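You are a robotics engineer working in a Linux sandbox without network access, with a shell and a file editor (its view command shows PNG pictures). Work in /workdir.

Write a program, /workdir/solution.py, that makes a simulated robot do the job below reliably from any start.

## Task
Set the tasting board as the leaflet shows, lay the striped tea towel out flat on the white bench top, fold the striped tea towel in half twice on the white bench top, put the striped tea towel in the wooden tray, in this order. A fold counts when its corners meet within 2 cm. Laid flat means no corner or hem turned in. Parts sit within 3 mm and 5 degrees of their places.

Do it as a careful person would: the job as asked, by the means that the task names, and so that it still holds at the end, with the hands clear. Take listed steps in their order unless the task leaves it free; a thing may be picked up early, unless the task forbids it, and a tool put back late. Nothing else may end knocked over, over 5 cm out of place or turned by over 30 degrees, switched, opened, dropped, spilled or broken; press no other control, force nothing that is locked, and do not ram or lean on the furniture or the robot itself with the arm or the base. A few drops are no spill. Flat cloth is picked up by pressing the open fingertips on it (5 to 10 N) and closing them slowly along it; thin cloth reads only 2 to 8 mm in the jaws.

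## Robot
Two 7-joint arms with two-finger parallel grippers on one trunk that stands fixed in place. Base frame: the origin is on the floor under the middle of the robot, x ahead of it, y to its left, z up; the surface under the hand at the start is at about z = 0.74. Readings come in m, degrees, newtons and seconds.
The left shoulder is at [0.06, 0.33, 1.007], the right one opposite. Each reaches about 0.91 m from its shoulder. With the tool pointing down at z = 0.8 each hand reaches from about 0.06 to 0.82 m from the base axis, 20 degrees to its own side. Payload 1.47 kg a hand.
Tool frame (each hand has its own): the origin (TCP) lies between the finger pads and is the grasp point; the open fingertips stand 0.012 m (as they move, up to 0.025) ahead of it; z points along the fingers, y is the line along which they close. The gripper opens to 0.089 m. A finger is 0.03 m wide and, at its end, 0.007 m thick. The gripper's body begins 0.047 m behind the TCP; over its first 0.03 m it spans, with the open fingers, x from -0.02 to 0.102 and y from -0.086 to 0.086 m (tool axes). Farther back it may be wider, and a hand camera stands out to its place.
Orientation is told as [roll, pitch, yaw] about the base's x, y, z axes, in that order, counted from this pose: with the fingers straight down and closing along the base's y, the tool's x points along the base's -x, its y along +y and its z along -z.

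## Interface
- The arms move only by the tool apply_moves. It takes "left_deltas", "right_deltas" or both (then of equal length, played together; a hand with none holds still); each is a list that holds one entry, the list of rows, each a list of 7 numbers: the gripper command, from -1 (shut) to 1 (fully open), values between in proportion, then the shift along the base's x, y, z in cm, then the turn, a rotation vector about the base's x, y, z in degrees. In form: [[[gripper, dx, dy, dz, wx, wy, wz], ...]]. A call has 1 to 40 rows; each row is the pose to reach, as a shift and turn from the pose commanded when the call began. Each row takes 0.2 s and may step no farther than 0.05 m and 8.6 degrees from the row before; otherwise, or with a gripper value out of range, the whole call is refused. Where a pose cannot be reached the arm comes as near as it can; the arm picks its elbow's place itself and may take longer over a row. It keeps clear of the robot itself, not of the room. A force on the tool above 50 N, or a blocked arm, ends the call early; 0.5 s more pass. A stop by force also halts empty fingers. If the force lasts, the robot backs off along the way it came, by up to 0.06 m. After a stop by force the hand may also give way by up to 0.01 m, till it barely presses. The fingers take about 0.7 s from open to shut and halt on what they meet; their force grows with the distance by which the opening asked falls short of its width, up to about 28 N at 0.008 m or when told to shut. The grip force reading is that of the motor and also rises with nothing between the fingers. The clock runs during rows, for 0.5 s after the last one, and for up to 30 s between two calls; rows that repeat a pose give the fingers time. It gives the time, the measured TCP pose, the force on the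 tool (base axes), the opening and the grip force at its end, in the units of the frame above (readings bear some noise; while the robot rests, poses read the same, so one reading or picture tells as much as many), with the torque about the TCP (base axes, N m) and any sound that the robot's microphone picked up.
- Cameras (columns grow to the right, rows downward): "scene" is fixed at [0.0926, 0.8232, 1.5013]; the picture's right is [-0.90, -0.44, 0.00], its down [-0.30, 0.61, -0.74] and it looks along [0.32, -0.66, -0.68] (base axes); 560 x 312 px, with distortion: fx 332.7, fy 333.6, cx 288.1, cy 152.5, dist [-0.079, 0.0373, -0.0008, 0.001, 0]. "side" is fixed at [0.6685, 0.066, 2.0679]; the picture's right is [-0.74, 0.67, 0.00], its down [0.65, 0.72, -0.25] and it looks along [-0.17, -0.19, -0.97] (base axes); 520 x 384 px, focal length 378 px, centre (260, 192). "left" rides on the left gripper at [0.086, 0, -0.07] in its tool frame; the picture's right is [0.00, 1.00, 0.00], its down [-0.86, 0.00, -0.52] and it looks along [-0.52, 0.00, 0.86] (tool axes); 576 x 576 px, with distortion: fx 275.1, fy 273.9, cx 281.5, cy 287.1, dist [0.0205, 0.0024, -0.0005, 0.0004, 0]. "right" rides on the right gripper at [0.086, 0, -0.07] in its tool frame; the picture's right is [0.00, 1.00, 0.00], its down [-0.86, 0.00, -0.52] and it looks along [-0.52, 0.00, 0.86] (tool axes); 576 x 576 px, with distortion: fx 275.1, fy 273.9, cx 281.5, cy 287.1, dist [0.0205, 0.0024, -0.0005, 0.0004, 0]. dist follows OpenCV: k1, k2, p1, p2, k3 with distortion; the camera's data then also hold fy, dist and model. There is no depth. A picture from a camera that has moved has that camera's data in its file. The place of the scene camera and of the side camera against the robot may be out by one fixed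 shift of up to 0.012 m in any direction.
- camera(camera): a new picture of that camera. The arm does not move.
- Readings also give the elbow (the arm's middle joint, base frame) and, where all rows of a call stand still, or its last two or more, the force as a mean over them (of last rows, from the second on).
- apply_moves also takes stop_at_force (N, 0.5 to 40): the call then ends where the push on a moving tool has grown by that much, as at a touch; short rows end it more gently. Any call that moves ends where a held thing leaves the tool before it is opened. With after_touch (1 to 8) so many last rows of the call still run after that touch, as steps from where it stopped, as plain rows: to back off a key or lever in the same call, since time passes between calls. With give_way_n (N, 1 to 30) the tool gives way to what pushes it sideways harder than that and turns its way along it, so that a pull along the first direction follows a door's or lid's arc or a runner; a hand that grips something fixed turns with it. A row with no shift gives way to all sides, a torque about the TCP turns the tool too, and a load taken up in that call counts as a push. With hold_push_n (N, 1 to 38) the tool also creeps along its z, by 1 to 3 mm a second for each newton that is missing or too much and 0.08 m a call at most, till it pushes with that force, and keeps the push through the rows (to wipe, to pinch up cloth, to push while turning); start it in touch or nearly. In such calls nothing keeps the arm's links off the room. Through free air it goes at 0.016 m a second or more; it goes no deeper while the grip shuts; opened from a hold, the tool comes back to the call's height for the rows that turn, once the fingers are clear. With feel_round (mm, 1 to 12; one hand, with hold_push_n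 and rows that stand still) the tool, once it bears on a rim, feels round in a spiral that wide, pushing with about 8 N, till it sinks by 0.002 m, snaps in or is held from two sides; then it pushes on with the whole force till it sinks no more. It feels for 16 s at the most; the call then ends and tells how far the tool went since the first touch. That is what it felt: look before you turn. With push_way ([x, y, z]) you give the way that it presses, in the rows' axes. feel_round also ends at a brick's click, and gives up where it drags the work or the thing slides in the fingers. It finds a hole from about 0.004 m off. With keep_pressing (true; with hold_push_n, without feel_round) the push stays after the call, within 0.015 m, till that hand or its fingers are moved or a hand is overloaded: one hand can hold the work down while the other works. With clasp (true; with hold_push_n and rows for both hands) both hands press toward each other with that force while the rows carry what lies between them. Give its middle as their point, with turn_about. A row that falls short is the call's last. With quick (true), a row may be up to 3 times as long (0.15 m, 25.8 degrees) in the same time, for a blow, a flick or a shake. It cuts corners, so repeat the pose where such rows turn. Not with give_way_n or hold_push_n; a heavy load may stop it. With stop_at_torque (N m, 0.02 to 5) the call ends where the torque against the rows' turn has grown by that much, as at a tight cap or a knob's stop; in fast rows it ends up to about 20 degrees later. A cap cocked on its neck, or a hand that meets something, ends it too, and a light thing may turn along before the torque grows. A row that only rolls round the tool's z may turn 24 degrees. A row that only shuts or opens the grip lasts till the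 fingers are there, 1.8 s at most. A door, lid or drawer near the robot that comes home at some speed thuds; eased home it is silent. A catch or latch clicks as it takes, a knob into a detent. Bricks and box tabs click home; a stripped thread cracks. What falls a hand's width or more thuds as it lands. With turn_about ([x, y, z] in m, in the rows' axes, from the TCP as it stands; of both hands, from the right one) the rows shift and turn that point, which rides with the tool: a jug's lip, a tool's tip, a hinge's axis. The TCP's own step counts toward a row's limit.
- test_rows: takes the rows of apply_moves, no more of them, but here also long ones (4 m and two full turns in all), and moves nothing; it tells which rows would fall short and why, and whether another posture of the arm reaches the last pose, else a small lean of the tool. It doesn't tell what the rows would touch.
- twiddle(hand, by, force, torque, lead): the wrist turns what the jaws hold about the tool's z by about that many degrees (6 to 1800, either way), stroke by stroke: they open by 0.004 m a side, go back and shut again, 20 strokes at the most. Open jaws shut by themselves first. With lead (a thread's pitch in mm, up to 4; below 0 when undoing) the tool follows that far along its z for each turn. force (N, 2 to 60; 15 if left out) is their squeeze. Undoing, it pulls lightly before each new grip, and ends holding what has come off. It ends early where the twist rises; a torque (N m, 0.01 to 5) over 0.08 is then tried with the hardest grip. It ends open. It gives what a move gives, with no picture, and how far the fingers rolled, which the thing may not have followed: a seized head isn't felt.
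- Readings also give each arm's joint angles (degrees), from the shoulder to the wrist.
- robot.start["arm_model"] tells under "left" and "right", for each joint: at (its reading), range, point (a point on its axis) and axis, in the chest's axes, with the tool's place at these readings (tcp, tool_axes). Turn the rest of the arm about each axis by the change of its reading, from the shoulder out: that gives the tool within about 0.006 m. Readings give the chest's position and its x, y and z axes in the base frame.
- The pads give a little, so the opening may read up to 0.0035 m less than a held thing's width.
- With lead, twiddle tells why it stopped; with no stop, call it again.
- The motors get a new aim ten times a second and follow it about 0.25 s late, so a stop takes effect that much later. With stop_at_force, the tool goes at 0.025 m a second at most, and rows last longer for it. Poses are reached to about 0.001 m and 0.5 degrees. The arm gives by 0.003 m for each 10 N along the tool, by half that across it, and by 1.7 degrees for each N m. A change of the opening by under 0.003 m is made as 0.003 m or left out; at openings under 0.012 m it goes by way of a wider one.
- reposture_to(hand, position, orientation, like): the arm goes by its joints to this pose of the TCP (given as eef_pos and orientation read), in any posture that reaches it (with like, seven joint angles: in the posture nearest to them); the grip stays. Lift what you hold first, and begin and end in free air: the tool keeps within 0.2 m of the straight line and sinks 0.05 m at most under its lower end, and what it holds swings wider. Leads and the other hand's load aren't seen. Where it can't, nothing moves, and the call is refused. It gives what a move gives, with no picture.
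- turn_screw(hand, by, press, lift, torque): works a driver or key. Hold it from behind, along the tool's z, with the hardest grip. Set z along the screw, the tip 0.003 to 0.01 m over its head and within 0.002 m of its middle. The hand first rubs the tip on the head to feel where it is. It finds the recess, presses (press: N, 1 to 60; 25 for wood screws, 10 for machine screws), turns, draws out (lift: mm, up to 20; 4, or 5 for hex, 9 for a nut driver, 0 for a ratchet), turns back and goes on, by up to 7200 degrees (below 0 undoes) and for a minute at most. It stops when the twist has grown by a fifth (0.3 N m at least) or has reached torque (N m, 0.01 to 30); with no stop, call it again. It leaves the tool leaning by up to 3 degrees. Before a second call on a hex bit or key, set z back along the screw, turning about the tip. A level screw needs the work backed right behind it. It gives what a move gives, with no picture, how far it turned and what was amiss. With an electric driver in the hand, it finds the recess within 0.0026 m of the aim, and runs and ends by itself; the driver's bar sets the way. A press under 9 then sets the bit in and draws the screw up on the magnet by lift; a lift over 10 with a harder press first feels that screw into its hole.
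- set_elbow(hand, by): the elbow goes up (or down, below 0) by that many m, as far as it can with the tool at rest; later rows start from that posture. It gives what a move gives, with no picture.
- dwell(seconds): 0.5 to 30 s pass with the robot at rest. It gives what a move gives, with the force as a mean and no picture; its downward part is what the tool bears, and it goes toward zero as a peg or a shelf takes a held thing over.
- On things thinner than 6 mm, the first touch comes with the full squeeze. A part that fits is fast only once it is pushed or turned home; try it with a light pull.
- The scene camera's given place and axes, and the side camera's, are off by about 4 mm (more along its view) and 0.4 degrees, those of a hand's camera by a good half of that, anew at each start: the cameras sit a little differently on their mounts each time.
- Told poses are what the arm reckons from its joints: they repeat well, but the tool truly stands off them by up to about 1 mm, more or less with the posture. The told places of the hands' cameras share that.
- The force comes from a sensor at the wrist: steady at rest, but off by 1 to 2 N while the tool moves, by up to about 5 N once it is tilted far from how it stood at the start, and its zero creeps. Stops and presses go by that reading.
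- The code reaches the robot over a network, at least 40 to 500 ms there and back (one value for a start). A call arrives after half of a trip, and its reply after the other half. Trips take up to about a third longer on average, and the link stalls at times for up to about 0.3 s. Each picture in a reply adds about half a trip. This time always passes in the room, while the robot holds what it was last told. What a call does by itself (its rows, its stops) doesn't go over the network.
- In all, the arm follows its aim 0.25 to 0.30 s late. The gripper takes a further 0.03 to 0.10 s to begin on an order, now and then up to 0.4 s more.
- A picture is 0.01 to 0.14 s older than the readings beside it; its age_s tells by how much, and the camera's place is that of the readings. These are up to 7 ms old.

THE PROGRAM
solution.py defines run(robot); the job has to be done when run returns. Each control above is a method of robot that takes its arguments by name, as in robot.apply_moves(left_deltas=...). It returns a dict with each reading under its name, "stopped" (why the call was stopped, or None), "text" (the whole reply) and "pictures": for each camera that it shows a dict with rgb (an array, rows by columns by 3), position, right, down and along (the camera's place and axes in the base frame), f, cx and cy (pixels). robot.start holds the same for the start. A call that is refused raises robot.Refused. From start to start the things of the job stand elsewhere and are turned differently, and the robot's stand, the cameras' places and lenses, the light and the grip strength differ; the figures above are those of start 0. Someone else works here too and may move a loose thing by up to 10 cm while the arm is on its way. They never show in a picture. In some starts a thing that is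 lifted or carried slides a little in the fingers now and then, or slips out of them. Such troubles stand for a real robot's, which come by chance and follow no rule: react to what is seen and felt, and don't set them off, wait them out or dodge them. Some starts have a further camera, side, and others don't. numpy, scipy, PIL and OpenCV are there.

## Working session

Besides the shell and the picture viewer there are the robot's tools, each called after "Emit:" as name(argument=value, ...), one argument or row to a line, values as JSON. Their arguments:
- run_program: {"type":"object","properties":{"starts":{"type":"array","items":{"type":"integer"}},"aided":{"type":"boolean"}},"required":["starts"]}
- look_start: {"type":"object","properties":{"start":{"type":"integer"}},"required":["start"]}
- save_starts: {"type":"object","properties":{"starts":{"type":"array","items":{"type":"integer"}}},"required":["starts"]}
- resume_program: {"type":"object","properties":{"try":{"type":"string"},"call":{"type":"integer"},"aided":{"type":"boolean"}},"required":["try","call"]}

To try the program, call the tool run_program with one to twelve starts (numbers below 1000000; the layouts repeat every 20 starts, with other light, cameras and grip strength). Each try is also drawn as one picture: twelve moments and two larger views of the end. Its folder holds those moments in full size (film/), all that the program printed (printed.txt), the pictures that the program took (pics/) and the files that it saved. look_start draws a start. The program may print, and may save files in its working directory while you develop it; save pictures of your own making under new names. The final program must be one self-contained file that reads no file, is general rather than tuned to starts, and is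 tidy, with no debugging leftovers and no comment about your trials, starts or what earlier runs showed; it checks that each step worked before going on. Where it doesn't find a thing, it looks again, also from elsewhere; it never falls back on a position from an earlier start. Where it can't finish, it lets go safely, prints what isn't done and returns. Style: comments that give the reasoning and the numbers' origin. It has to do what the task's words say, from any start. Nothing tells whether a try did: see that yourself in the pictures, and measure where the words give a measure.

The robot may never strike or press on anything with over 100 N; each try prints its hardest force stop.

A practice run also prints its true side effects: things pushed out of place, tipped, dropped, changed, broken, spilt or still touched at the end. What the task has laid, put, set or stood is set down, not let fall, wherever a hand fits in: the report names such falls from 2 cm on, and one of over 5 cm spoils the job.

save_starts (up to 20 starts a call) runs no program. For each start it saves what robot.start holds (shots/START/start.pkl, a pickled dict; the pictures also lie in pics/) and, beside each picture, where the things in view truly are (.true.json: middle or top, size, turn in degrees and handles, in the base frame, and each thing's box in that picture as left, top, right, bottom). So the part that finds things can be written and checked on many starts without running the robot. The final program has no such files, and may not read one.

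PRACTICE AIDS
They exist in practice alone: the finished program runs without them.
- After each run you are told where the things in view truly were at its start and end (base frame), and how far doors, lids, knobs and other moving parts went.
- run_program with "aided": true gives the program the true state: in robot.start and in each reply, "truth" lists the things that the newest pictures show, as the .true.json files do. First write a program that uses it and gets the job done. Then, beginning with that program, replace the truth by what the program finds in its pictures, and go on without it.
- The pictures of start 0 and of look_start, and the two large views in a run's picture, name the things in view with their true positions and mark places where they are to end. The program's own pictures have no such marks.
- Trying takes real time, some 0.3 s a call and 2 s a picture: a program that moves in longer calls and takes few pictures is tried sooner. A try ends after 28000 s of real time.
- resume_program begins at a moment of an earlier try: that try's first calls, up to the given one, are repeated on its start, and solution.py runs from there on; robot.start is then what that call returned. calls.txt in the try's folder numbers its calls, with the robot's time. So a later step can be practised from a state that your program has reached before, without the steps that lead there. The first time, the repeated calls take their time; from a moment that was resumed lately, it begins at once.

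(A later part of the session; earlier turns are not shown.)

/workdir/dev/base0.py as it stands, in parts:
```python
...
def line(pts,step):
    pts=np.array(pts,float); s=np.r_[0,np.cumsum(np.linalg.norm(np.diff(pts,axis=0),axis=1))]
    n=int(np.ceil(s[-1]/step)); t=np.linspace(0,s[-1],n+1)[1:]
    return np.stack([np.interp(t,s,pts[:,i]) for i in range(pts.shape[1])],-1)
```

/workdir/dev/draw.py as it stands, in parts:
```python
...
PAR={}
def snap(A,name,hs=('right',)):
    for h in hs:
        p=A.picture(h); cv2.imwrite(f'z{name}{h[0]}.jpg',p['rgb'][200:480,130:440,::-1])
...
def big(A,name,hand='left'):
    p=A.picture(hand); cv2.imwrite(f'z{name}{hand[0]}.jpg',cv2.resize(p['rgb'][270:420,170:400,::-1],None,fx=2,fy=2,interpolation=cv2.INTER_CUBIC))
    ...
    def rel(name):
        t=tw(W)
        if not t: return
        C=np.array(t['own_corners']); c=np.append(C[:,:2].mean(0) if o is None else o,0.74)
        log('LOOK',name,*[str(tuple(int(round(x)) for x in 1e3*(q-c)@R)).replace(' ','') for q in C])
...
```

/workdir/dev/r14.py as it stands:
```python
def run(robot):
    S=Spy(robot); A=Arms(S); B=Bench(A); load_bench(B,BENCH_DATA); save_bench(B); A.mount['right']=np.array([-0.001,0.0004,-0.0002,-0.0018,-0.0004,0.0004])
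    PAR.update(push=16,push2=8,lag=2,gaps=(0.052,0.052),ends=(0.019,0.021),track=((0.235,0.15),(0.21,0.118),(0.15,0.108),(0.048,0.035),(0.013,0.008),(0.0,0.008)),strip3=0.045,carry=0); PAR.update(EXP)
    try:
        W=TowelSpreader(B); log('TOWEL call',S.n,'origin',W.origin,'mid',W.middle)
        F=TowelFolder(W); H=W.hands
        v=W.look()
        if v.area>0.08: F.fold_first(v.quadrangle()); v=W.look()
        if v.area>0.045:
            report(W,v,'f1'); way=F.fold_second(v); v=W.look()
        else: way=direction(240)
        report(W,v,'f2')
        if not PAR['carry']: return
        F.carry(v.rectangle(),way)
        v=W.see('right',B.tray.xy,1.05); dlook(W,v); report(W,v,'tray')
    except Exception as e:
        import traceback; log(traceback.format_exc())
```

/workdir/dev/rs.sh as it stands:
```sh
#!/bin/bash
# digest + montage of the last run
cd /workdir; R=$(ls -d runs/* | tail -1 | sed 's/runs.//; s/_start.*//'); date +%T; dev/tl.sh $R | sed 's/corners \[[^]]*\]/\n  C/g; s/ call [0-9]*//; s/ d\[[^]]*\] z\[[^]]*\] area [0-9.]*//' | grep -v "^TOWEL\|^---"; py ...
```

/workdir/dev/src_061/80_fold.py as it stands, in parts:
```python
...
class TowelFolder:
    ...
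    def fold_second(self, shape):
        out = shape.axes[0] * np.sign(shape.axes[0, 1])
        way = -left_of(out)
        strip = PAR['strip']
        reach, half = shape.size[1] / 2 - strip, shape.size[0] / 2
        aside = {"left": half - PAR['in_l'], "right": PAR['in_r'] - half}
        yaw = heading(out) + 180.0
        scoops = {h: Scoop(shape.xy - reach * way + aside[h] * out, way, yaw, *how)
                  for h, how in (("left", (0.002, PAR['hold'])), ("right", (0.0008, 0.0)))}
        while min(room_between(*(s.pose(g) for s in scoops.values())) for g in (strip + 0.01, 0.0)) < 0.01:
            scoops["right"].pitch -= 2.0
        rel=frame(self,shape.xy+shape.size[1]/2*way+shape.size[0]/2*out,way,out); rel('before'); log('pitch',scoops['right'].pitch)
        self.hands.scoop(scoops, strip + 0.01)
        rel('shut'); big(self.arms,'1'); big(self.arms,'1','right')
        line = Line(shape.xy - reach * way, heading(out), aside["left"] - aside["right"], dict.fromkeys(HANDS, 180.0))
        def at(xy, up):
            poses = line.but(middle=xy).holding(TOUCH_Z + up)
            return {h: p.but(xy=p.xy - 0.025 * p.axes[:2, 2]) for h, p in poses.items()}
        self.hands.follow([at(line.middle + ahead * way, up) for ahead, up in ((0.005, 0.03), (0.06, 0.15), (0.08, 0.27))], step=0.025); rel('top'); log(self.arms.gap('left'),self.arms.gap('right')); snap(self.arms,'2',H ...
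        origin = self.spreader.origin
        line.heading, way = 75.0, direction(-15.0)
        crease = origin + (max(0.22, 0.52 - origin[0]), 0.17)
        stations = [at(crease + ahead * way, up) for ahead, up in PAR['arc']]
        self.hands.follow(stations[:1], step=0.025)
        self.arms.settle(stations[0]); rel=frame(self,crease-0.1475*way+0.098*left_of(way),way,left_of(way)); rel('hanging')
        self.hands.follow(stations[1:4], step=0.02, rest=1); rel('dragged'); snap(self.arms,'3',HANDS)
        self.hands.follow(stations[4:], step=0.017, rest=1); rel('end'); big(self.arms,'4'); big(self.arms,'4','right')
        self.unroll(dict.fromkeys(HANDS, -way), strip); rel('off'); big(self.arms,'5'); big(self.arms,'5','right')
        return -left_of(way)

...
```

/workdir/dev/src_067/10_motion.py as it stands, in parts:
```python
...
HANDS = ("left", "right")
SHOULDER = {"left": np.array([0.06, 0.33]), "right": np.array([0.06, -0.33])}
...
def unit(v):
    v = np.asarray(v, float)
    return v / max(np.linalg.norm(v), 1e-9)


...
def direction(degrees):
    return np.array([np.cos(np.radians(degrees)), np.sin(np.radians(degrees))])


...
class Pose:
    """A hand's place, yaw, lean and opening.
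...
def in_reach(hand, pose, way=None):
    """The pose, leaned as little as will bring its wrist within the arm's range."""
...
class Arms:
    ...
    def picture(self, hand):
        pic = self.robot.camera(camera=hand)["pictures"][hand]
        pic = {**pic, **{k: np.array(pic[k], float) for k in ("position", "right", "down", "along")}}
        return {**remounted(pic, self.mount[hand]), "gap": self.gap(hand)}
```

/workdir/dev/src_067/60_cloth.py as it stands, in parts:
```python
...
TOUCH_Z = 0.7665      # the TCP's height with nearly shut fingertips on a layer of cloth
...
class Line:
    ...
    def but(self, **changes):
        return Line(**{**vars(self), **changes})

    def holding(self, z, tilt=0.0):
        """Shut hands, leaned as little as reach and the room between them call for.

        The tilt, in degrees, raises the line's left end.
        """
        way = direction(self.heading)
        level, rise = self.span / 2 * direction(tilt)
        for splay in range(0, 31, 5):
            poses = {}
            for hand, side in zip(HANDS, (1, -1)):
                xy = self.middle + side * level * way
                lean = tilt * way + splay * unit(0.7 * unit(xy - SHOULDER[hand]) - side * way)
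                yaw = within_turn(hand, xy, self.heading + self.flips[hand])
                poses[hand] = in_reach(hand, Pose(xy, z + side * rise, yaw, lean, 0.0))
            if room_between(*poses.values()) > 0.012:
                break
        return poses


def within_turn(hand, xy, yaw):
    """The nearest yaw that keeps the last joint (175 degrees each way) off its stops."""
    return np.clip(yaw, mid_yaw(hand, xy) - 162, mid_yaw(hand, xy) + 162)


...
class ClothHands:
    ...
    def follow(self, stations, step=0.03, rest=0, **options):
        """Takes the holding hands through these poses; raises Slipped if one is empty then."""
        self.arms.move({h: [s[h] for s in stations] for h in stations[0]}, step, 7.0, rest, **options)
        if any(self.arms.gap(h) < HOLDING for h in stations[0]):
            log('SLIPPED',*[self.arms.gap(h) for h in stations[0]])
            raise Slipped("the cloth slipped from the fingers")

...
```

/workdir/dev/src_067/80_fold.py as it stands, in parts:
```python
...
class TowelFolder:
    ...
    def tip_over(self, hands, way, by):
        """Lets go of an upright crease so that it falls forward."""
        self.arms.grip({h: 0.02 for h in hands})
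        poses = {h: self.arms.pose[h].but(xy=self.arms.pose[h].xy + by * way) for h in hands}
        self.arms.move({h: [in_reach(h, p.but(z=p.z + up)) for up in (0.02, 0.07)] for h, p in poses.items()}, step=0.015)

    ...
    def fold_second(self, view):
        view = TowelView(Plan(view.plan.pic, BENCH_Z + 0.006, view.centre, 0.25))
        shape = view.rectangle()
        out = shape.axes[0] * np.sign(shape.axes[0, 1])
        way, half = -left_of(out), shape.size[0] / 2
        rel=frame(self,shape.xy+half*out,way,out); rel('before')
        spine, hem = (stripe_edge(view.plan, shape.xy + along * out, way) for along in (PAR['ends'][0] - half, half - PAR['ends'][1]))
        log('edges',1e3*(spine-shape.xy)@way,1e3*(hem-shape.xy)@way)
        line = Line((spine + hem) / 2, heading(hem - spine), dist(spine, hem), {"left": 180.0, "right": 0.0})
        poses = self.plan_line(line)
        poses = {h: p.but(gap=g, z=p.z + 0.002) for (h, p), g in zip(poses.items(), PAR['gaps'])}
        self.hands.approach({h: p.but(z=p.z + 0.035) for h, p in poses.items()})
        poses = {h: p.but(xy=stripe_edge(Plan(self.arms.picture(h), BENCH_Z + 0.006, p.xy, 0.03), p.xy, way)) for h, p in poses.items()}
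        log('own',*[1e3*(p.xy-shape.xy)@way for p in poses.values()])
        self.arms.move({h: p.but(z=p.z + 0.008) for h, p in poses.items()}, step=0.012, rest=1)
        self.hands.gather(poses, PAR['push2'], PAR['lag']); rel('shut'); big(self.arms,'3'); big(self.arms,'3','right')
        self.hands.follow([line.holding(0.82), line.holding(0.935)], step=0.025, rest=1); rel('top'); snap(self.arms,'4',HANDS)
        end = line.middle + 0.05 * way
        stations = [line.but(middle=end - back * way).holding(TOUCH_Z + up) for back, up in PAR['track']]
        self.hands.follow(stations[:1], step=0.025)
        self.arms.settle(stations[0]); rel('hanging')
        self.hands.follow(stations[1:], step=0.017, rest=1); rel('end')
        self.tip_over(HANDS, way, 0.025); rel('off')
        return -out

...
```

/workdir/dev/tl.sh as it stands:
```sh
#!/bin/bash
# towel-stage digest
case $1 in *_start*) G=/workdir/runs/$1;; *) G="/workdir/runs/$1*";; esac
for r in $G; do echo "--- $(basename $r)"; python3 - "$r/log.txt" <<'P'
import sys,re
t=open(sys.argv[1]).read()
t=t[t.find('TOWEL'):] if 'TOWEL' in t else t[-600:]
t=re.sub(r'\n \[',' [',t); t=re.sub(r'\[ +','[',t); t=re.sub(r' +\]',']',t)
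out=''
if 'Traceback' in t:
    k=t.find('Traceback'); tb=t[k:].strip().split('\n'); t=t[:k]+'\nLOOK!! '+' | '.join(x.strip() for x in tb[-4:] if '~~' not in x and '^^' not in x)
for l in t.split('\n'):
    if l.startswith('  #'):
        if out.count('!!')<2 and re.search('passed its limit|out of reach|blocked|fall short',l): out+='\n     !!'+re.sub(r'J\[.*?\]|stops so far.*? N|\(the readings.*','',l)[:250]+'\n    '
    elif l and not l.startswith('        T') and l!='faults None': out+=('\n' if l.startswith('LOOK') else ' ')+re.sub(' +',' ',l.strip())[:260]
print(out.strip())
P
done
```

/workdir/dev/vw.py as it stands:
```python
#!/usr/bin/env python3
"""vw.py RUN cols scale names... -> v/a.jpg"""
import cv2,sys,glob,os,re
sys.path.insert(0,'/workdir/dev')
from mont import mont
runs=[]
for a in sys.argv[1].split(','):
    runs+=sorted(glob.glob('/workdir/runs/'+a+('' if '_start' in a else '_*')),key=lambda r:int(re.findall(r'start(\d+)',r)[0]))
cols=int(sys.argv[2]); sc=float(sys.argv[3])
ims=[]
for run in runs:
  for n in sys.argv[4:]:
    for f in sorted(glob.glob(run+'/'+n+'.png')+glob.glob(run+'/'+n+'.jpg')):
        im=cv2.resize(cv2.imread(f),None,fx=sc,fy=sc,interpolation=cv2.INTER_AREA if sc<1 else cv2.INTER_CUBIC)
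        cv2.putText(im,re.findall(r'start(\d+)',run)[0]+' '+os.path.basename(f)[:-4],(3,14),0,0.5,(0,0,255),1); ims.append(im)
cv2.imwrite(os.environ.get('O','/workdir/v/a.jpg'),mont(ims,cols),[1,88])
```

```bash
cd /workdir && cat src/30_room.py src/20_camera.py
```

```text
# ---------------------------------------------------------------------------- the bench

BENCH_Z = 0.74
CLEAR_Z = 0.87                     # a TCP this high has its fingers above the lidded cup
CAMERA_OUT, CAMERA_UP = 0.086, 0.07
# Sizes as the hand cameras measure them.
BOARD_SIDE, BOARD_Z = 0.149, BENCH_Z + 0.018
TRAY_SIZE, TRAY_FLOOR_Z, TRAY_RIM_Z, TRAY_WALL = (0.225, 0.28), BENCH_Z + 0.005, BENCH_Z + 0.025, 0.008


class Block:
    """An upright obstacle: a rectangle, grown by a radius, up to a height."""

    def __init__(self, xy, top, size=(0.0, 0.0), yaw=0.0, radius=0.0):
        self.xy, self.size = np.array(xy, float), np.array(size, float)
        self.top, self.yaw, self.radius = top, yaw, radius

    @classmethod
    def round_outline(cls, outline, top):
        """The smallest block round an outline; its yaw is that of its shorter side."""
        xy, size, yaw = cv2.minAreaRect((1000 * outline).astype(np.float32))
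        yaw += 90.0 if size[0] > size[1] else 0.0
        return cls(np.array(xy) / 1000, top, np.sort(size) / 1000, (yaw + 90.0) % 180.0 - 90.0)

    @property
    def axes(self):
        return np.array([direction(self.yaw), direction(self.yaw + 90.0)])

    @property
    def corners(self):
        return self.xy + (np.array([(-1, -1), (1, -1), (1, 1), (-1, 1)]) * self.size / 2) @ self.axes

    def beside(self, xy):
        """Level distance of places from the block; below zero inside it."""
        out = np.abs((np.asarray(xy)[..., :2] - self.xy) @ self.axes.T) - self.size / 2
        return (np.linalg.norm(np.maximum(out, 0), axis=-1) + np.minimum(out.max(-1), 0)
                - self.radius)

    def clearance(self, points):
        return np.maximum(self.beside(points), points[..., 2] - self.top).min()


def dark_wood(plan):
    red, _, blue = np.moveaxis(plan.colour, -1, 0)
    return plan.opened((red < 0.62) & (blue < 0.42) & (red > 1.15 * blue) & plan.seen, 0.004)


def find_board(pic):
    plan = Plan(pic, BOARD_Z, cell=0.0015)
    for outline in plan.outlines(dark_wood(plan))[:4]:
        block = Block.round_outline(outline, BOARD_Z)
        # A slanting view adds up to 18 mm of the board's side to its top.
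        if (np.abs(block.size - BOARD_SIDE - 0.006) < 0.014).all() and plan.shows_all(outline):
            return block
    return None


def find_tray(pic):
    """The tray, and whether all of it shows."""
    plan = Plan(pic, TRAY_RIM_Z, cell=0.0015)
    red, green, blue = np.moveaxis(plan.colour, -1, 0)
    wood = plan.opened((red > 1.6 * blue) & (green > 1.3 * blue) & (red > 0.3) & plan.seen, 0.005)
    for outline in plan.outlines(plan.closed(wood, 0.01))[:4]:
        block = Block.round_outline(cv2.convexHull(outline.astype(np.float32))[:, 0], TRAY_RIM_Z)
        if plan.shows_all(outline):
            if (np.abs(block.size - TRAY_SIZE) < 0.02).all():
                return block, True
        elif area_of(outline) > 0.015 and (block.size < np.add(TRAY_SIZE, 0.03)).all():
            return block, False
    return None, False


def find_front_edge(pic, tray):
    """The x of the bench's front edge: the first long colour step from the tray toward the robot."""
    near = tray.corners[:, 0].min()
    plan = Plan(pic, BENCH_Z, (near - 0.09, tray.xy[1] + 0.55), (0.09, 0.35), cell=0.002)
    step = np.abs(np.log(plan.colour[3:] / plan.colour[:-3])).sum(2)
    seen = plan.seen[3:] & plan.seen[:-3]
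    steps = np.array([np.median(s[ok]) if ok.sum() > 100 else 0.0 for s, ok in zip(step, seen)])
    clear = np.flatnonzero(steps > 0.25)   # the edge makes 0.4 or more, a row of parts up to 0.15
    return plan.xy[clear[-1], 0, 0] + 0.001 if len(clear) else None


def find_leaflet(pic, board):
    """The leaning card behind the board as three steps, told by its prints of the board."""
    plan = Plan(pic, BENCH_Z, board.xy + (0.28, 0.0), (0.17, 0.3), cell=0.002)
    prints = [o for o in plan.outlines(dark_wood(plan))
              if 0.001 < area_of(o) < 0.03 and board.beside(o).min() > 0.02]
    if not prints:
        return None
    # The card has a blank margin round its prints, is 0.42 wide, 0.265 high and 0.19 deep.
    front, right = np.vstack(prints).min(0) - (0.035, 0.04)
    return [Block((front + back + 0.15, right + 0.25), BENCH_Z + up, (0.3, 0.5))
            for back, up in ((0.0, 0.06), (0.04, 0.13), (0.09, 0.27))]


# ---------------------------------------------------------------------------- round things

# edge: radius of the sharpest circle in a picture, at height rim over the thing's foot;
# outward: whether the picture gets brighter (or, if green, greener) outward across it.
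Kind = namedtuple("Kind", "name edge rim outward green height")
CUP = Kind("brewing cup", 0.0254, 0.056, 1, False, 0.056)
CUP_MOUTH = Kind("cup's mouth", 0.029, 0.055, -1, False, 0.056)   # its outer edge, over dark wood
LID = Kind("lid", 0.0295, 0.009, -1, False, 0.029)
BOWL = Kind("bowl", 0.0248, 0.038, 1, True, 0.038)
LARGE_RECESS = Kind("large recess", 0.025, 0.0, 1, False, 0.0)
SMALL_RECESS = Kind("small recess", 0.0171, 0.0, 1, False, 0.0)


def channel(colour, green):
    if green:
        return 3 * np.log(colour[..., 1] / np.sqrt(colour[..., 0] * colour[..., 2]))
    return np.log(colour.sum(-1))


def pixel_size(pic, xy, z):
    return dist(pic["position"], (*xy, z)) / pic["f"]


def fit_ring(pic, kind, xy, z):
    """Middle and radius of the kind's edge near xy, and the share of the circle that fits."""
    steps = np.arange(-0.004, 0.0041, 0.00025)
    radius, scatter = kind.edge, max(0.0004, 0.0001 + 0.35 * pixel_size(pic, xy, z))
    for _ in range(3):
        places = xy + AROUND[:, None] * (radius + steps)[:, None]
        uv = project(pic, np.dstack([places, np.full(places.shape[:2], z)]))
        uv = np.nan_to_num(uv, nan=-9.0).astype(np.float32)
        profiles = channel(cv2.remap(balanced(pic), uv[..., 0], uv[..., 1], cv2.INTER_LINEAR,
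                                     borderMode=cv2.BORDER_REPLICATE), kind.green)
        slope = kind.outward * cv2.GaussianBlur(np.gradient(profiles, axis=1), (9, 3), 1.5)
        weight = np.maximum(slope - 0.6 * slope.max(1, keepdims=True), 0) + 1e-9
        out = weight @ steps / weight.sum(1)
        clear = slope.max(1) > 0.004
        if clear.sum() < 18:
            return xy, radius, 0.0
        design = np.column_stack([AROUND, np.ones(len(AROUND))])[clear]
        fit = least_squares(lambda p: (design @ p - out[clear]) / scatter, np.zeros(3),
                            x_scale=0.001, loss="cauchy")
        xy, radius = xy + fit.x[:2], radius + fit.x[2]
    return xy, radius, np.sum(np.abs(fit.fun) < 2.0) / len(AROUND)


def looks_like(plan, kind, xy):
    """Tells the kinds apart by their colours on circles inside and outside the edge."""
    def colour(out):
        return np.median(plan.sample(plan.colour, xy + AROUND * (kind.edge + out)), 0)

    inside, outside = colour(-0.004), colour(0.0015)
    if kind is BOWL:      # a green rim
        return channel(outside, True) > 0.15 and inside.mean() > 0.25
    if kind is CUP:       # a white rim round a shaded hollow
        return channel(outside, True) < 0.1 and 0.2 < inside.mean() < 0.87 * outside.mean() > 0.5
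    if kind is LID:       # a white disc with no hollow
        return colour(-0.009).mean() > max(0.6, 0.8 * colour(-0.002).mean(), 1.06 * colour(0.003).mean())
    if kind is CUP_MOUTH:
        return inside.mean() > outside.mean()
    return inside.mean() < 0.88 * outside.mean() < 0.55 and outside[0] > 1.1 * outside[2]   # wood


def find_rings(pic, kind, foot_z, centre=None, reach=0.45):
    """The middles of all things of this kind that stand at foot_z, the clearest first."""
    plan = Plan(pic, foot_z + kind.rim, centre, reach)
    image = cv2.GaussianBlur(channel(plan.colour, kind.green), (0, 0), 0.8)
    gx, gy = np.gradient(image)
    # Only the way of each slope counts, once it is clearly above the grain (2 % a mm).
    scale = kind.outward * plan.seen / (np.hypot(gx, gy) + 0.02)
    half = int(kind.edge / plan.cell) + 3
    kx, ky = np.mgrid[-half:half + 1, -half:half + 1].astype(np.float32)
    band = np.exp(-0.5 * (np.hypot(kx, ky) - kind.edge / plan.cell) ** 2 / 0.5)
    band /= band.sum() * kind.edge / plan.cell
    score = (cv2.filter2D((gx * scale).astype(np.float32), -1, kx * band)
             + cv2.filter2D((gy * scale).astype(np.float32), -1, ky * band))
    peaks = (score > 0.3) & (score == cv2.dilate(score, np.ones((31, 31), np.uint8)))
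    # Chance marks make up two thirds of a circle at most; less will do where one is expected.
    expected = reach < 0.06
    found, enough = [], 0.5 if expected else 0.67
    for xy in plan.xy[peaks][np.argsort(-score[peaks])][:10]:
        xy, radius, share = fit_ring(pic, kind, xy, plan.z)
        # Blur draws an edge in by up to a pixel, a colour edge by up to two.
        slack = 0.0006 + (2.0 if kind.green else 0.8) * pixel_size(pic, xy, plan.z)
        if (share > enough and abs(radius - kind.edge) < slack
                and (expected and share > 0.8 or looks_like(plan, kind, xy))
                and all(dist(xy, other) > 0.02 for other in found)):
            found.append(xy)
    return found


# A bowl on its side rests on its foot and its belly.
TIPPED_DEGREES, TIPPED_RIM_Z = 60.0, BENCH_Z + 0.0325


def green_patches(pic):
    plan = Plan(pic, BENCH_Z + 0.025, cell=0.0015)
    green = plan.opened((channel(plan.colour, True) > 0.2) & plan.seen, 0.01)
    return [o.mean(0) for o in plan.outlines(green) if area_of(o) > 0.0006]


def find_tipped_bowl(pic, patch):
    """The middle of the rim of a bowl on its side, and the level way in which it opens."""
    fits = []
    for way in AROUND[::2]:
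        # Turning the camera about the supposed rim makes that rim a level ring.
        rim = np.append(patch + 0.018 * way, TIPPED_RIM_Z)
        turn = Rotation.from_rotvec([*(-TIPPED_DEGREES * left_of(way)), 0.0], degrees=True)
        eye = turn.apply(pic["position"] - rim)
        if unit(eye)[2] > 0.5:
            turned = {**pic, "position": rim + eye, "balanced": balanced(pic),
                      **{k: turn.apply(pic[k]) for k in ("right", "down", "along")}}
            for xy in find_rings(turned, BOWL, rim[2] - BOWL.rim, rim[:2], 0.05)[:1]:
                sight = turn.inv().apply(np.append(xy, rim[2]) - turned["position"])
                xy_true = (pic["position"] + sight * (rim - pic["position"])[2] / sight[2])[:2]
                fits.append((fit_ring(turned, BOWL, xy, rim[2])[2], xy_true, way))
    share, xy, way = max(fits, key=lambda f: f[0], default=(0.0, None, None))
    return (xy, way) if share > 0.7 else None


# ---------------------------------------------------------------------------- pictures

def project(pic, points):
    """Pixels of base-frame points (OpenCV's lens model); NaN behind the camera."""
    d = np.asarray(points, float) - pic["position"]
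    depth = d @ pic["along"]
    depth = np.where(depth > 1e-3, depth, np.nan)
    x, y = (d @ pic["right"]) / depth, (d @ pic["down"]) / depth
    if pic.get("dist") is not None:
        k1, k2, p1, p2, k3 = pic["dist"]
        r2 = x * x + y * y
        gain = 1 + r2 * (k1 + r2 * (k2 + r2 * k3))
        x, y = (x * gain + 2 * p1 * x * y + p2 * (r2 + 2 * x * x),
                y * gain + p1 * (r2 + 2 * y * y) + 2 * p2 * x * y)
    return np.stack([pic["cx"] + pic["f"] * x, pic["cy"] + pic.get("fy", pic["f"]) * y], -1)


def camera_axes(pic):
    return np.column_stack([pic["right"], pic["down"], pic["along"]])


def remounted(pic, mount):
    """The picture with its camera shifted (m) and turned (rad) by mount, in its own axes."""
    right, down, along = (camera_axes(pic) @ Rotation.from_rotvec(mount[3:]).as_matrix()).T
    return {**pic, "position": pic["position"] + camera_axes(pic) @ mount[:3],
            "right": right, "down": down, "along": along}


def fit_mount(views, z):
    """How the camera sits on its mount, and where some spots at height z truly are.

    Each view is a picture and where it puts the spots; the right mount makes the views agree.
    """
    def places(mount):
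        for pic, spots in views:
            true = remounted(pic, mount)
            rays = np.column_stack([spots, np.full(len(spots), z)]) - pic["position"]
            rays = rays @ camera_axes(pic) @ camera_axes(true).T
            yield true["position"][:2] + rays[:, :2] * (z - true["position"][2]) / rays[:, 2:]

    def disagreement(mount):
        seen = np.array(list(places(mount)))
        # Spots are good to 0.4 mm; the mount is said to be off by 2.5 mm and 0.25 degrees.
        return np.concatenate([(seen - seen.mean(0)).ravel() / 0.0004,
                               mount[:3] / 0.0025, mount[3:] / np.radians(0.25)])

    mount = least_squares(disagreement, np.zeros(6), x_scale=0.002, loss="soft_l1").x
    return mount, np.mean(list(places(mount)), 0)


def unobstructed(pic, uv):
    """Pixels of a hand camera that its fingers, what they hold and the gripper leave free."""
    u, v = uv[..., 0], uv[..., 1]
    if pic["gap"] > 0.08:
        free = (v < 330) | ((u > 192) & (u < 374) & (v < 495))
    else:
        free = v < 296
    return free & (u > 1) & (u < 574) & (v > 1)


class Plan:
    """A hand camera's picture redrawn as seen from straight above, true to scale at height z.

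    Rows run along x and columns along y. The colours are divided by the bench top's, which
    takes out the light and the colour cast.
    """

    def __init__(self, pic, z, centre=None, reach=0.45, cell=0.001):
        if centre is None:
            centre = pic["position"][:2] + 0.12 * unit(pic["along"][:2])
        self.pic, self.z, self.cell = pic, z, cell
        self.low = np.asarray(centre, float) - reach
        xs, ys = (np.arange(a, a + 2 * r, cell) for a, r in zip(self.low, np.broadcast_to(reach, 2)))
        self.xy = np.stack(np.meshgrid(xs, ys, indexing="ij"), -1)
        uv = project(pic, np.dstack([self.xy, np.full(self.xy.shape[:2], z)]))
        uv = np.nan_to_num(uv, nan=-9.0).astype(np.float32)
        self.seen = unobstructed(pic, uv)
        self.colour = cv2.remap(balanced(pic), uv[..., 0], uv[..., 1], cv2.INTER_LINEAR,
                                borderMode=cv2.BORDER_REPLICATE)

    def sample(self, image, xy):
        """The image's values at base-frame places, from the nearest cell."""
        index = np.rint((np.asarray(xy) - self.low) / self.cell).astype(int)
        return image[np.clip(index[..., 0], 0, image.shape[0] - 1),
                     np.clip(index[..., 1], 0, image.shape[1] - 1)]

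    def disc(self, diameter):
        size = 2 * int(diameter / self.cell / 2) + 1
        return cv2.getStructuringElement(cv2.MORPH_ELLIPSE, (size, size))

    def closed(self, mask, diameter):
        return cv2.morphologyEx(mask.astype(np.uint8), cv2.MORPH_CLOSE, self.disc(diameter)) > 0

    def opened(self, mask, diameter):
        return cv2.morphologyEx(mask.astype(np.uint8), cv2.MORPH_OPEN, self.disc(diameter)) > 0

    def outlines(self, mask):
        """Each blob's outline in base-frame metres, the largest blob first."""
        found, _ = cv2.findContours(mask.astype(np.uint8), cv2.RETR_EXTERNAL, cv2.CHAIN_APPROX_NONE)
        found = sorted(found, key=cv2.contourArea, reverse=True)
        return [self.low + self.cell * c[:, 0, ::-1] for c in found]

    def filled(self, outline):
        mask = np.zeros(self.seen.shape, np.uint8)
        cells = np.rint((outline - self.low) / self.cell).astype(np.int32)[:, ::-1]
        return cv2.fillPoly(mask, [np.ascontiguousarray(cells)], 1) > 0

    def shows_all(self, outline):
        """Whether the picture shows some 5 mm all round this outline."""
        round_it = outline[:, None] + 0.005 * np.array([[1, 0], [-1, 0], [0, 1], [0, -1]])
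        inside = (round_it > self.low).all() and (round_it < self.xy[-1, -1]).all()
        return bool(inside and self.sample(self.seen, round_it).all())


def balanced(pic):
    """The picture divided by the bench top's colour: the commonest bright, nearly grey one."""
    if "balanced" not in pic:
        rgb = pic["rgb"].astype(np.float32) + 1.0
        pixels = rgb[:296:3, ::3].reshape(-1, 3)
        tint = pixels[:, 2] / pixels[:, 0]
        grey = pixels[(tint > 0.62) & (tint < 1.25)]
        grey = grey if len(grey) > 500 else pixels
        bright = grey[grey.sum(1) >= np.percentile(grey.sum(1), 55)]
        pic["balanced"] = rgb / np.median(bright, axis=0)
    return pic["balanced"]


def area_of(outline):
    return cv2.contourArea(outline.astype(np.float32))
```

```bash
cd /workdir && python3 - <<'P'
import re
s=open('src/60_cloth.py').read()
s=s.replace('''    def holding(self, z, tilt=0.0):
        """Shut hands, leaned as little as reach and the room between them call for.

        The tilt, in degrees, raises the line's left end.
        """
        way = direction(self.heading)
        level, rise = self.span / 2 * direction(tilt)
        for splay in range(0, 31, 5):
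            poses = {}
            for hand, side in zip(HANDS, (1, -1)):
                xy = self.middle + side * level * way
                lean = tilt * way + splay * unit(0.7 * unit(xy - SHOULDER[hand]) - side * way)
                yaw = within_turn(hand, xy, self.heading + self.flips[hand])
                poses[hand] = in_reach(hand, Pose(xy, z + side * rise, yaw, lean, 0.0))
''','''    def holding(self, z, lean=(0.0, 0.0)):
        """Shut hands with this lean, and as little more as reach and the room between them call for."""
        way = direction(self.heading)
        for splay in range(0, 31, 5):
            poses = {}
            for hand, side in zip(HANDS, (1, -1)):
                xy = self.middle + side * self.span / 2 * way
                apart = splay * unit(0.7 * unit(xy - SHOULDER[hand]) - side * way)
                yaw = within_turn(hand, xy, self.heading + self.flips[hand])
                poses[hand] = in_reach(hand, Pose(xy, z, yaw, lean + apart, 0.0))
''')
open('src/60_cloth.py','w').write(s)
s=open('src/80_fold.py').read()
s=s.replace('''        end = line.middle + 0.05 * way
        stations = [line.but(middle=end - back * way).holding(TOUCH_Z + up) for back, up in PAR['track']]
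''','''        origin = self.spreader.origin
        way, end = direction(150.0), origin + (max(0.127, 0.44 - origin[0]), 0.226)
        stations = [line.but(middle=end - back * way, heading=60.0).holding(TOUCH_Z + up, -PAR['roll'] * way) for back, up in PAR['track']]
''').replace('''        self.tip_over(HANDS, way, 0.025); rel('off')
        return -out''','''        self.tip_over(HANDS, way, 0.03); rel('off'); snap(self.arms,'5',HANDS)
        return direction(240.0)''')
s=s.replace("self.hands.follow(stations[1:], step=0.017, rest=1); rel('end')","self.hands.follow(stations[1:], step=0.017, rest=1); rel('end'); big(self.arms,'4','right')")
open('src/80_fold.py','w').write(s)
P
echo "EXP=dict(roll=40,carry=1,track=((0.235,0.145),(0.21,0.111),(0.15,0.101),(0.048,0.03),(0.013,0.006),(0.0,0.006)))" > dev/_p.py; ./mk.sh dev/draw.py dev/_bench.py dev/_p.py dev/r14.py
```

```text
(no output)
```

Emit:
resume_program(
  try="032_start8",
  call=175,
  aided=true,
)

```text
start 8: the program ran to its end; ended at 610 s after 62 calls; force stops 0; side effects: none; picture: runs/068_start8/film.png
truly, at the start (base frame, m): tasting board middle [0.524, 0.118, 0.749], turned 106.0 degrees; brewing cup middle [0.497, 0.322, 0.768], turned -82.0 degrees; china lid middle [0.433, 0.419, 0.754], turned 178.0 degrees; tasting bowl middle [0.361, 0.05, 0.759], turned -70.0 degrees; tasting bowl middle [0.383, 0.283, 0.759], turned 55.0 degrees; tasting bowl middle [0.608, 0.324, 0.759], turned -44.0 degrees; striped tea towel middle [0.513, -0.127, 0.759], its own corners [[0.415, -0.148, 0.741], [0.499, -0.173, 0.741], [0.575, -0.02, 0.742], [0.468, -0.05, 0.741]], 21% lying open; white bench top top [0.646, -0.11, 0.74], turned -90.0 degrees; towel tray top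 [0.486, -0.47, 0.745], turned -90.0 degrees; leaflet middle [0.84, 0.258, 0.873], turned -93.0 degrees
truly, at the end (base frame, m): tasting board middle [0.523, 0.118, 0.749], turned 106.0 degrees; brewing cup middle [0.499, 0.073, 0.779], turned -79.0 degrees; china lid middle [0.499, 0.073, 0.814], turned -180.0 degrees; tasting bowl middle [0.546, 0.162, 0.771], turned -46.0 degrees; tasting bowl middle [0.567, 0.093, 0.771], turned -178.0 degrees; tasting bowl middle [0.479, 0.142, 0.771], turned 45.0 degrees; striped tea towel middle [0.501, -0.456, 0.749], its own corners [[0.599, -0.505, 0.746], [0.601, -0.516, 0.758], [0.602, -0.526, 0.75], [0.597, -0.522, 0.746]], 26% lying open; white bench top top [0.646, -0.11, 0.74], turned -90.0 degrees; towel tray top [0.486, -0.47, 0.745], turned -90.0 degrees; wooden tray middle [0.486, -0.47, 0.752], turned -90.0 degrees
```

```bash
cd /workdir && dev/rs.sh 5 0.8 'z[345]l' 'z[345678]r' 'o0[3-6]'
```

```text
18:25:16
LOOK 1 open 1.0 top 0.747 pinched 0.0029 0.0029 
  C (-96,82,12) (124,-59,-3) (115,-78,-4) (-144,55,-3) 
  C (-127,77,2) (128,-72,4) (126,-78,-1) (-128,74,-3)
LOOK 2 open 0.51 top 0.754 RES f1 pairs 8 7 all 295 fit [196. 291.] box [200. 296.] 
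  C (-126,77,2) (128,-72,3) (126,-77,-2) (-128,73,-5)
LOOK before (-151,1,9) (144,0,10) (145,-5,5) (-150,-3,2) edges -3.409 -3.5 own -3.727 -1.909 pinched 0.0052 0.0041
LOOK shut (-132,-5,8) (131,-3,10) (132,-7,5) (-132,-8,3)
LOOK top (-37,-16,39) (21,-5,35) (-5,-4,28) (-10,-11,27)
LOOK hanging (145,-17,27) (207,-1,28) (176,-1,17) (170,-8,16)
LOOK end (62,-7,1) (73,3,13) (76,0,6) (75,-6,1)
LOOK off (62,-7,1) (73,3,13) (76,0,6) (75,-6,1)
LOOK 3 open 0.27 top 0.756 RES f2 pairs 13 8 all 19 fit [139. 195.] box [142. 202.] 
  C (-10,1,-4) (4,4,8) (5,0,1) (1,-5,-4)
LOOK before (4,9,1) (-5,-1,13) (-3,-4,6) (4,-3,1) yaw 149.6 down r t4.5 z-0.9 F13 s0.12 scooped 0.0093
LOOK shut (4,9,1) (-5,-1,12) (-3,-4,6) (4,-4,1)
LOOK lifted (21,10,14) (-16,-1,25) (-9,-6,20) (4,-2,20) 0.0075
LOOK hanging (10,18,21) (-11,-4,32) (-6,-11,28) (8,-2,25)
LOOK laid (0,12,6) (-2,1,18) (-2,-9,10) (2,-5,6)
LOOK off (1,12,6) (-1,1,18) (-2,-9,10) (3,-5,6)
LOOK 4 open 0.26 top 0.766 RES tray pairs 17 13 all 22 fit [141. 194.] box [148. 199.] 
  C (-1,12,-4) (1,1,8) (2,-9,0) (-3,-5,-4)
```

View /workdir/v/a.jpg

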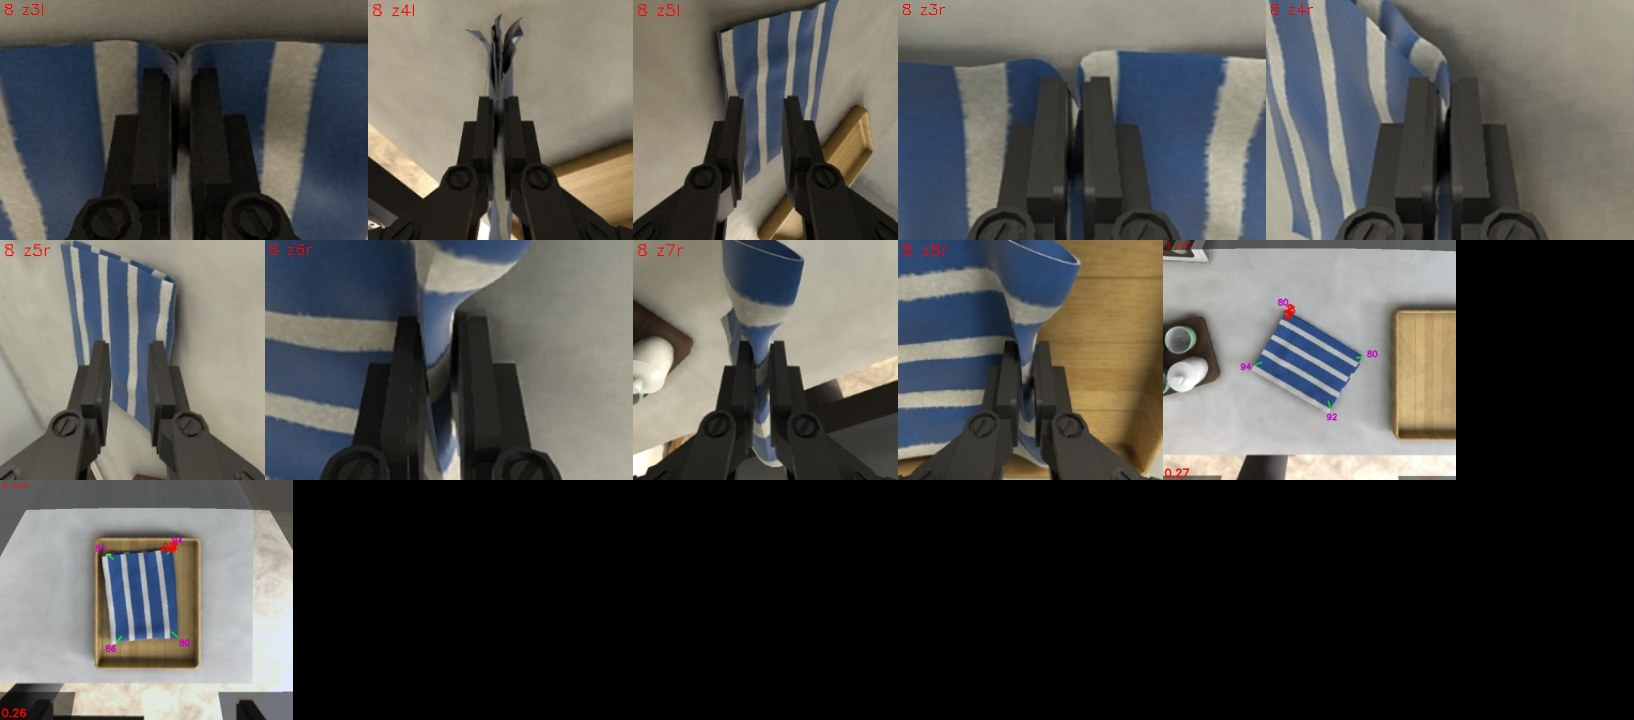

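```bash
cd /workdir && grep -n "#" runs/068_start8/log.txt | sed -n '24,44p' | cut -c1-330
```

```text
34:  #24 camera right
36:  #25 523.1s/108 apply  l n6 [0.5435, -0.1009, 0.7766] [0.0, 0.2, -120.4] F[-0.9, 0.5, -0.9] g0.0516/0.1 J[38, 47, 4, 79, -4, 53, 103] r n6 [0.4652, -0.2352, 0.7775] [0.4, -0.3, 59.9] F[0.0, -0.5, 0.0] g0.0519/0.0 J[14, 10, -1, 140, 1, 29, 131] 
37:  #26 529.0s/126 apply {'hold_push_n': 8} l n14 [0.5451, -0.103, 0.7669] [0.3, 0.1, -120.4] F[-0.5, 0.1, 7.8] g0.0052/20.6 J[38, 48, 4, 79, -4, 52, 103] r n14 [0.4675, -0.2345, 0.7669] [0.0, -0.6, 59.9] F[-1.1, 0.4, 7.6] g0.0041/20.8 J[14, 12, -1, 140, 1, 27, 131] 
40:  #27 camera left
41:  #28 camera right
42:  #29 532.8s/141 apply  l n9 [0.5408, -0.0994, 0.9279] [-0.2, -0.1, -120.0] F[-1.7, -0.1, -1.1] g0.0052/20.8 J[38, 37, 4, 70, -2, 72, 103] r n9 [0.4623, -0.2348, 0.9304] [0.2, 0.1, 59.9] F[0.2, 0.6, -0.4] g0.0041/20.8 J[15, -8, -1, 132, 0, 56, 133] 
44:  #30 camera left
45:  #31 camera right
46:  #32 537.9s/169 apply  l n8 [0.6853, -0.1811, 0.911] [39.8, 0.1, -119.9] F[-1.1, 1.6, -2.4] g0.0049/21.0 J[42, 49, -3, 69, -11, 21, 110] r n8 [0.6088, -0.3157, 0.9112] [-39.7, 0.2, 59.6] F[-1.1, 0.1, 0.0] g0.0041/20.6 J[-95, -28, 101, 135, 5, 8, 130] 
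47:  #33 539.4s/177 apply  l n3 [0.6854, -0.1816, 0.9114] [39.9, 0.1, -119.9] F[-0.98, 1.17, -1.68] g0.0049/21.1 J[42, 49, -3, 69, -11, 21, 110] r n3 [0.6088, -0.3153, 0.9115] [-39.7, 0.2, 59.6] F[-1.08, -0.15, 0.19] g0.0041/20.6 J[-95, -28, 101, 135, 5, 8, 130] 
49:  #34 544.0s/204 apply  l n19 [0.4826, -0.0641, 0.773] [40.1, 0.2, -119.7] F[-0.8, 1.1, -1.5] g0.0049/20.3 J[76, 37, -33, 132, -9, -22, 125] r n19 [0.4059, -0.1988, 0.7724] [-39.7, 0.2, 59.6] F[-0.9, -0.2, 0.3] g0.0041/21.0 J[-57, -43, 111, 161, 25, 0, 155] 
51:  #35 camera right
52:  #36 546.1s/211 apply  l n2 [0.4826, -0.0643, 0.7731] [40.1, 0.2, -119.8] F[-0.69, 1.13, -1.52] g0.02/0.0 J[76, 37, -33, 132, -9, -22, 125] r n2 [0.4061, -0.1986, 0.7725] [-39.7, 0.2, 59.6] F[-0.99, -0.21, 0.2] g0.02/0.1 J[-57, -43, 111, 161, 25, 0, 155] 
53:  #37 548.4s/217 apply  l n7 [0.4558, -0.0487, 0.8425] [40.0, 0.1, -119.9] F[-1.0, 1.3, -1.8] g0.02/0.1 J[90, 22, -45, 141, -4, -15, 117] r n7 [0.379, -0.1835, 0.8425] [-39.6, 0.2, 59.7] F[-0.7, -0.4, 0.1] g0.02/0.1 J[-28, -48, 85, 164, 26, 19, 151] 
55:  #38 camera left
56:  #39 camera right
57:  #40 550.9s/220 apply  l n2 [0.4556, -0.0489, 0.8699] [40.0, 0.1, -119.9] F[-0.5, 0.9, -1.6] g0.02/0.1 J[97, 18, -52, 141, -2, -10, 114] r n2 [0.379, -0.1836, 0.8701] [-39.7, 0.2, 59.7] F[-1.0, 0.1, 0.0] g0.02/0.0 J[-23, -51, 78, 163, 25, 25, 148] 
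58:  #41 552.6s/221 apply  l n4 [0.491, 0.0108, 0.9492] [40.0, -0.1, -120.0] F[-0.9, 1.2, -1.5] g0.02/0.0 J[152, 5, -115, 142, -4, 0, 103] 
59:  #42 556.4s/223 apply  l n14 [0.3302, 0.5501, 1.0201] [0.3, 0.2, -160.1] F[-0.9, 0.5, -1.0] g0.0887/0.1 J[108, 28, -153, 132, 13, 74, -31] 
60:  #43 561.7s/227 repos {'hand': 'left', 'position': [0.3302, 0.5501, 1.0201], 'orientation': [0.3, 0.2, -160.1], 'like': [-40, -15, 0, 125, 0, 72, 0]} l n0 [0.3299, 0.5503, 1.0202] [0.3, 0.0, -159.9] F[-1.0, 0.4, -0.9] g0.0887/0.1 J[-26, -25, -10, 132, -4, 73, -15] 
61:  #44 563.4s/228 apply  r n4 [0.3839, -0.253, 0.95] [-39.6, 0.1, 59.7] F[-0.6, -0.1, -0.1] g0.02/0.1 J[-16, -60, 52, 166, 20, 35, 132] 
```

```bash
cd /workdir && python3 - <<'P'
s=open('src/80_fold.py').read()
s=s.replace("""        self.hands.follow(stations[1:], step=0.017, rest=1); rel('end'); big(self.arms,'4','right')
""","""        wide(self.arms,'a0')
        for k,st in enumerate(stations[1:]):
            self.hands.follow([st], step=0.017, rest=1); rel('st'); wide(self.arms,'a%d'%(k+1))
""").replace("big(self.arms,'3'); big(self.arms,'3','right')","").replace("; snap(self.arms,'4',HANDS)","")
open('src/80_fold.py','w').write(s)
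open('dev/draw.py','a').write('''
def wide(A,name,hand='left'):
    p=A.picture(hand); cv2.imwrite(f'z{name}{hand[0]}.jpg',cv2.resize(p['rgb'][190:420,130:440,::-1],None,fx=1.6,fy=1.6,interpolation=cv2.INTER_CUBIC))
''')
P
cat dev/vw.py
echo "EXP=dict(roll=40,carry=0,track=((0.235,0.145),(0.222,0.128),(0.21,0.111),(0.18,0.106),(0.15,0.101),(0.1,0.066),(0.048,0.03),(0.0,0.006)))" > dev/_p.py; ./mk.sh dev/draw.py dev/_bench.py dev/_p.py dev/r14.py
```

```text
#!/usr/bin/env python3
"""vw.py RUN cols scale names... -> v/a.jpg"""
import cv2,sys,glob,os,re
sys.path.insert(0,'/workdir/dev')
from mont import mont
runs=[]
for a in sys.argv[1].split(','):
    runs+=sorted(glob.glob('/workdir/runs/'+a+('' if '_start' in a else '_*')),key=lambda r:int(re.findall(r'start(\d+)',r)[0]))
cols=int(sys.argv[2]); sc=float(sys.argv[3])
ims=[]
for run in runs:
  for n in sys.argv[4:]:
    for f in sorted(glob.glob(run+'/'+n+'.png')+glob.glob(run+'/'+n+'.jpg')):
        im=cv2.resize(cv2.imread(f),None,fx=sc,fy=sc,interpolation=cv2.INTER_AREA if sc<1 else cv2.INTER_CUBIC)
        cv2.putText(im,re.findall(r'start(\d+)',run)[0]+' '+os.path.basename(f)[:-4],(3,14),0,0.5,(0,0,255),1); ims.append(im)
cv2.imwrite(os.environ.get('O','/workdir/v/a.jpg'),mont(ims,cols),[1,88])
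```

Emit:
resume_program(
  try="032_start8",
  call=175,
  aided=true,
)

```text
start 8: the program ran to its end; ended at 583 s after 58 calls; force stops 0; side effects: none; picture: runs/069_start8/film.png
truly, at the start (base frame, m): tasting board middle [0.524, 0.118, 0.749], turned 106.0 degrees; brewing cup middle [0.497, 0.322, 0.768], turned -82.0 degrees; china lid middle [0.433, 0.419, 0.754], turned 178.0 degrees; tasting bowl middle [0.361, 0.05, 0.759], turned -70.0 degrees; tasting bowl middle [0.383, 0.283, 0.759], turned 55.0 degrees; tasting bowl middle [0.608, 0.324, 0.759], turned -44.0 degrees; striped tea towel middle [0.513, -0.127, 0.759], its own corners [[0.415, -0.148, 0.741], [0.499, -0.173, 0.741], [0.575, -0.02, 0.742], [0.468, -0.05, 0.741]], 21% lying open; white bench top top [0.646, -0.11, 0.74], turned -90.0 degrees; towel tray top [0.486, -0.47, 0.745], turned -90.0 degrees; leaflet middle [0.84, 0.258, 0.873], turned -93.0 degrees
truly, at the end (base frame, m): tasting board middle [0.523, 0.118, 0.749], turned 106.0 degrees; brewing cup middle [0.499, 0.073, 0.779], turned -79.0 degrees; china lid middle [0.499, 0.073, 0.814], turned -180.0 degrees; tasting bowl middle [0.546, 0.162, 0.771], turned -46.0 degrees; tasting bowl middle [0.567, 0.093, 0.771], turned -178.0 degrees; tasting bowl middle [0.479, 0.142, 0.771], turned 45.0 degrees; striped tea towel middle [0.511, -0.166, 0.744], its own corners [[0.612, -0.117, 0.741], [0.621, -0.118, 0.753], [0.622, -0.126, 0.746], [0.62, -0.127, 0.741]], 27% lying open; white bench top top [0.646, -0.11, 0.74], turned -90.0 degrees; towel tray top [0.486, -0.47, 0.745], turned -90.0 degrees
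```

```bash
cd /workdir && dev/rs.sh 4 1.2 'za[0-7]l'
```

```text
18:39:48
LOOK 1 open 1.0 top 0.747 pinched 0.0029 0.0029 
  C (-96,82,12) (124,-59,-2) (115,-80,-4) (-144,56,-4) 
  C (-127,76,2) (128,-72,4) (126,-77,-1) (-128,73,-4)
LOOK 2 open 0.51 top 0.754 RES f1 pairs 8 7 all 295 fit [196. 291.] box [200. 296.] 
  C (-126,76,2) (128,-72,3) (126,-77,-2) (-128,73,-5)
LOOK before (-150,1,9) (144,0,10) (145,-6,5) (-150,-3,2) edges -3.227 -3.5 own -3.364 -1.727 pinched 0.0049 0.0043
LOOK shut (-132,-6,8) (130,0,10) (131,-5,5) (-132,-10,3)
LOOK top (-36,-9,39) (20,-4,35) (3,-3,28) (-6,-7,27)
LOOK hanging (149,-7,25) (208,2,29) (181,-2,17) (173,-5,16)
LOOK st (137,-8,7) (198,3,11) (172,-1,1) (164,-5,1)
LOOK st (150,-1,6) (202,3,2) (172,-3,1) (166,-5,1)
LOOK st (134,-13,7) (193,4,5) (171,-2,1) (166,-5,1)
LOOK st (124,-19,1) (169,4,11) (169,-2,5) (165,-4,1)
LOOK st (123,-18,1) (139,0,30) (144,-5,21) (141,-5,14)
LOOK st (104,1,1) (112,6,13) (117,-2,5) (116,-4,1)
LOOK st (65,0,1) (73,4,13) (78,-2,6) (76,-5,1)
LOOK off (65,0,1) (73,4,13) (78,-2,6) (77,-4,1)
LOOK 3 open 0.27 top 0.758 RES f2 pairs 13 11 all 15 fit [140. 197.] box [143. 202.] 
  C (-7,5,-4) (2,4,8) (3,-4,1) (1,-5,-4)
```

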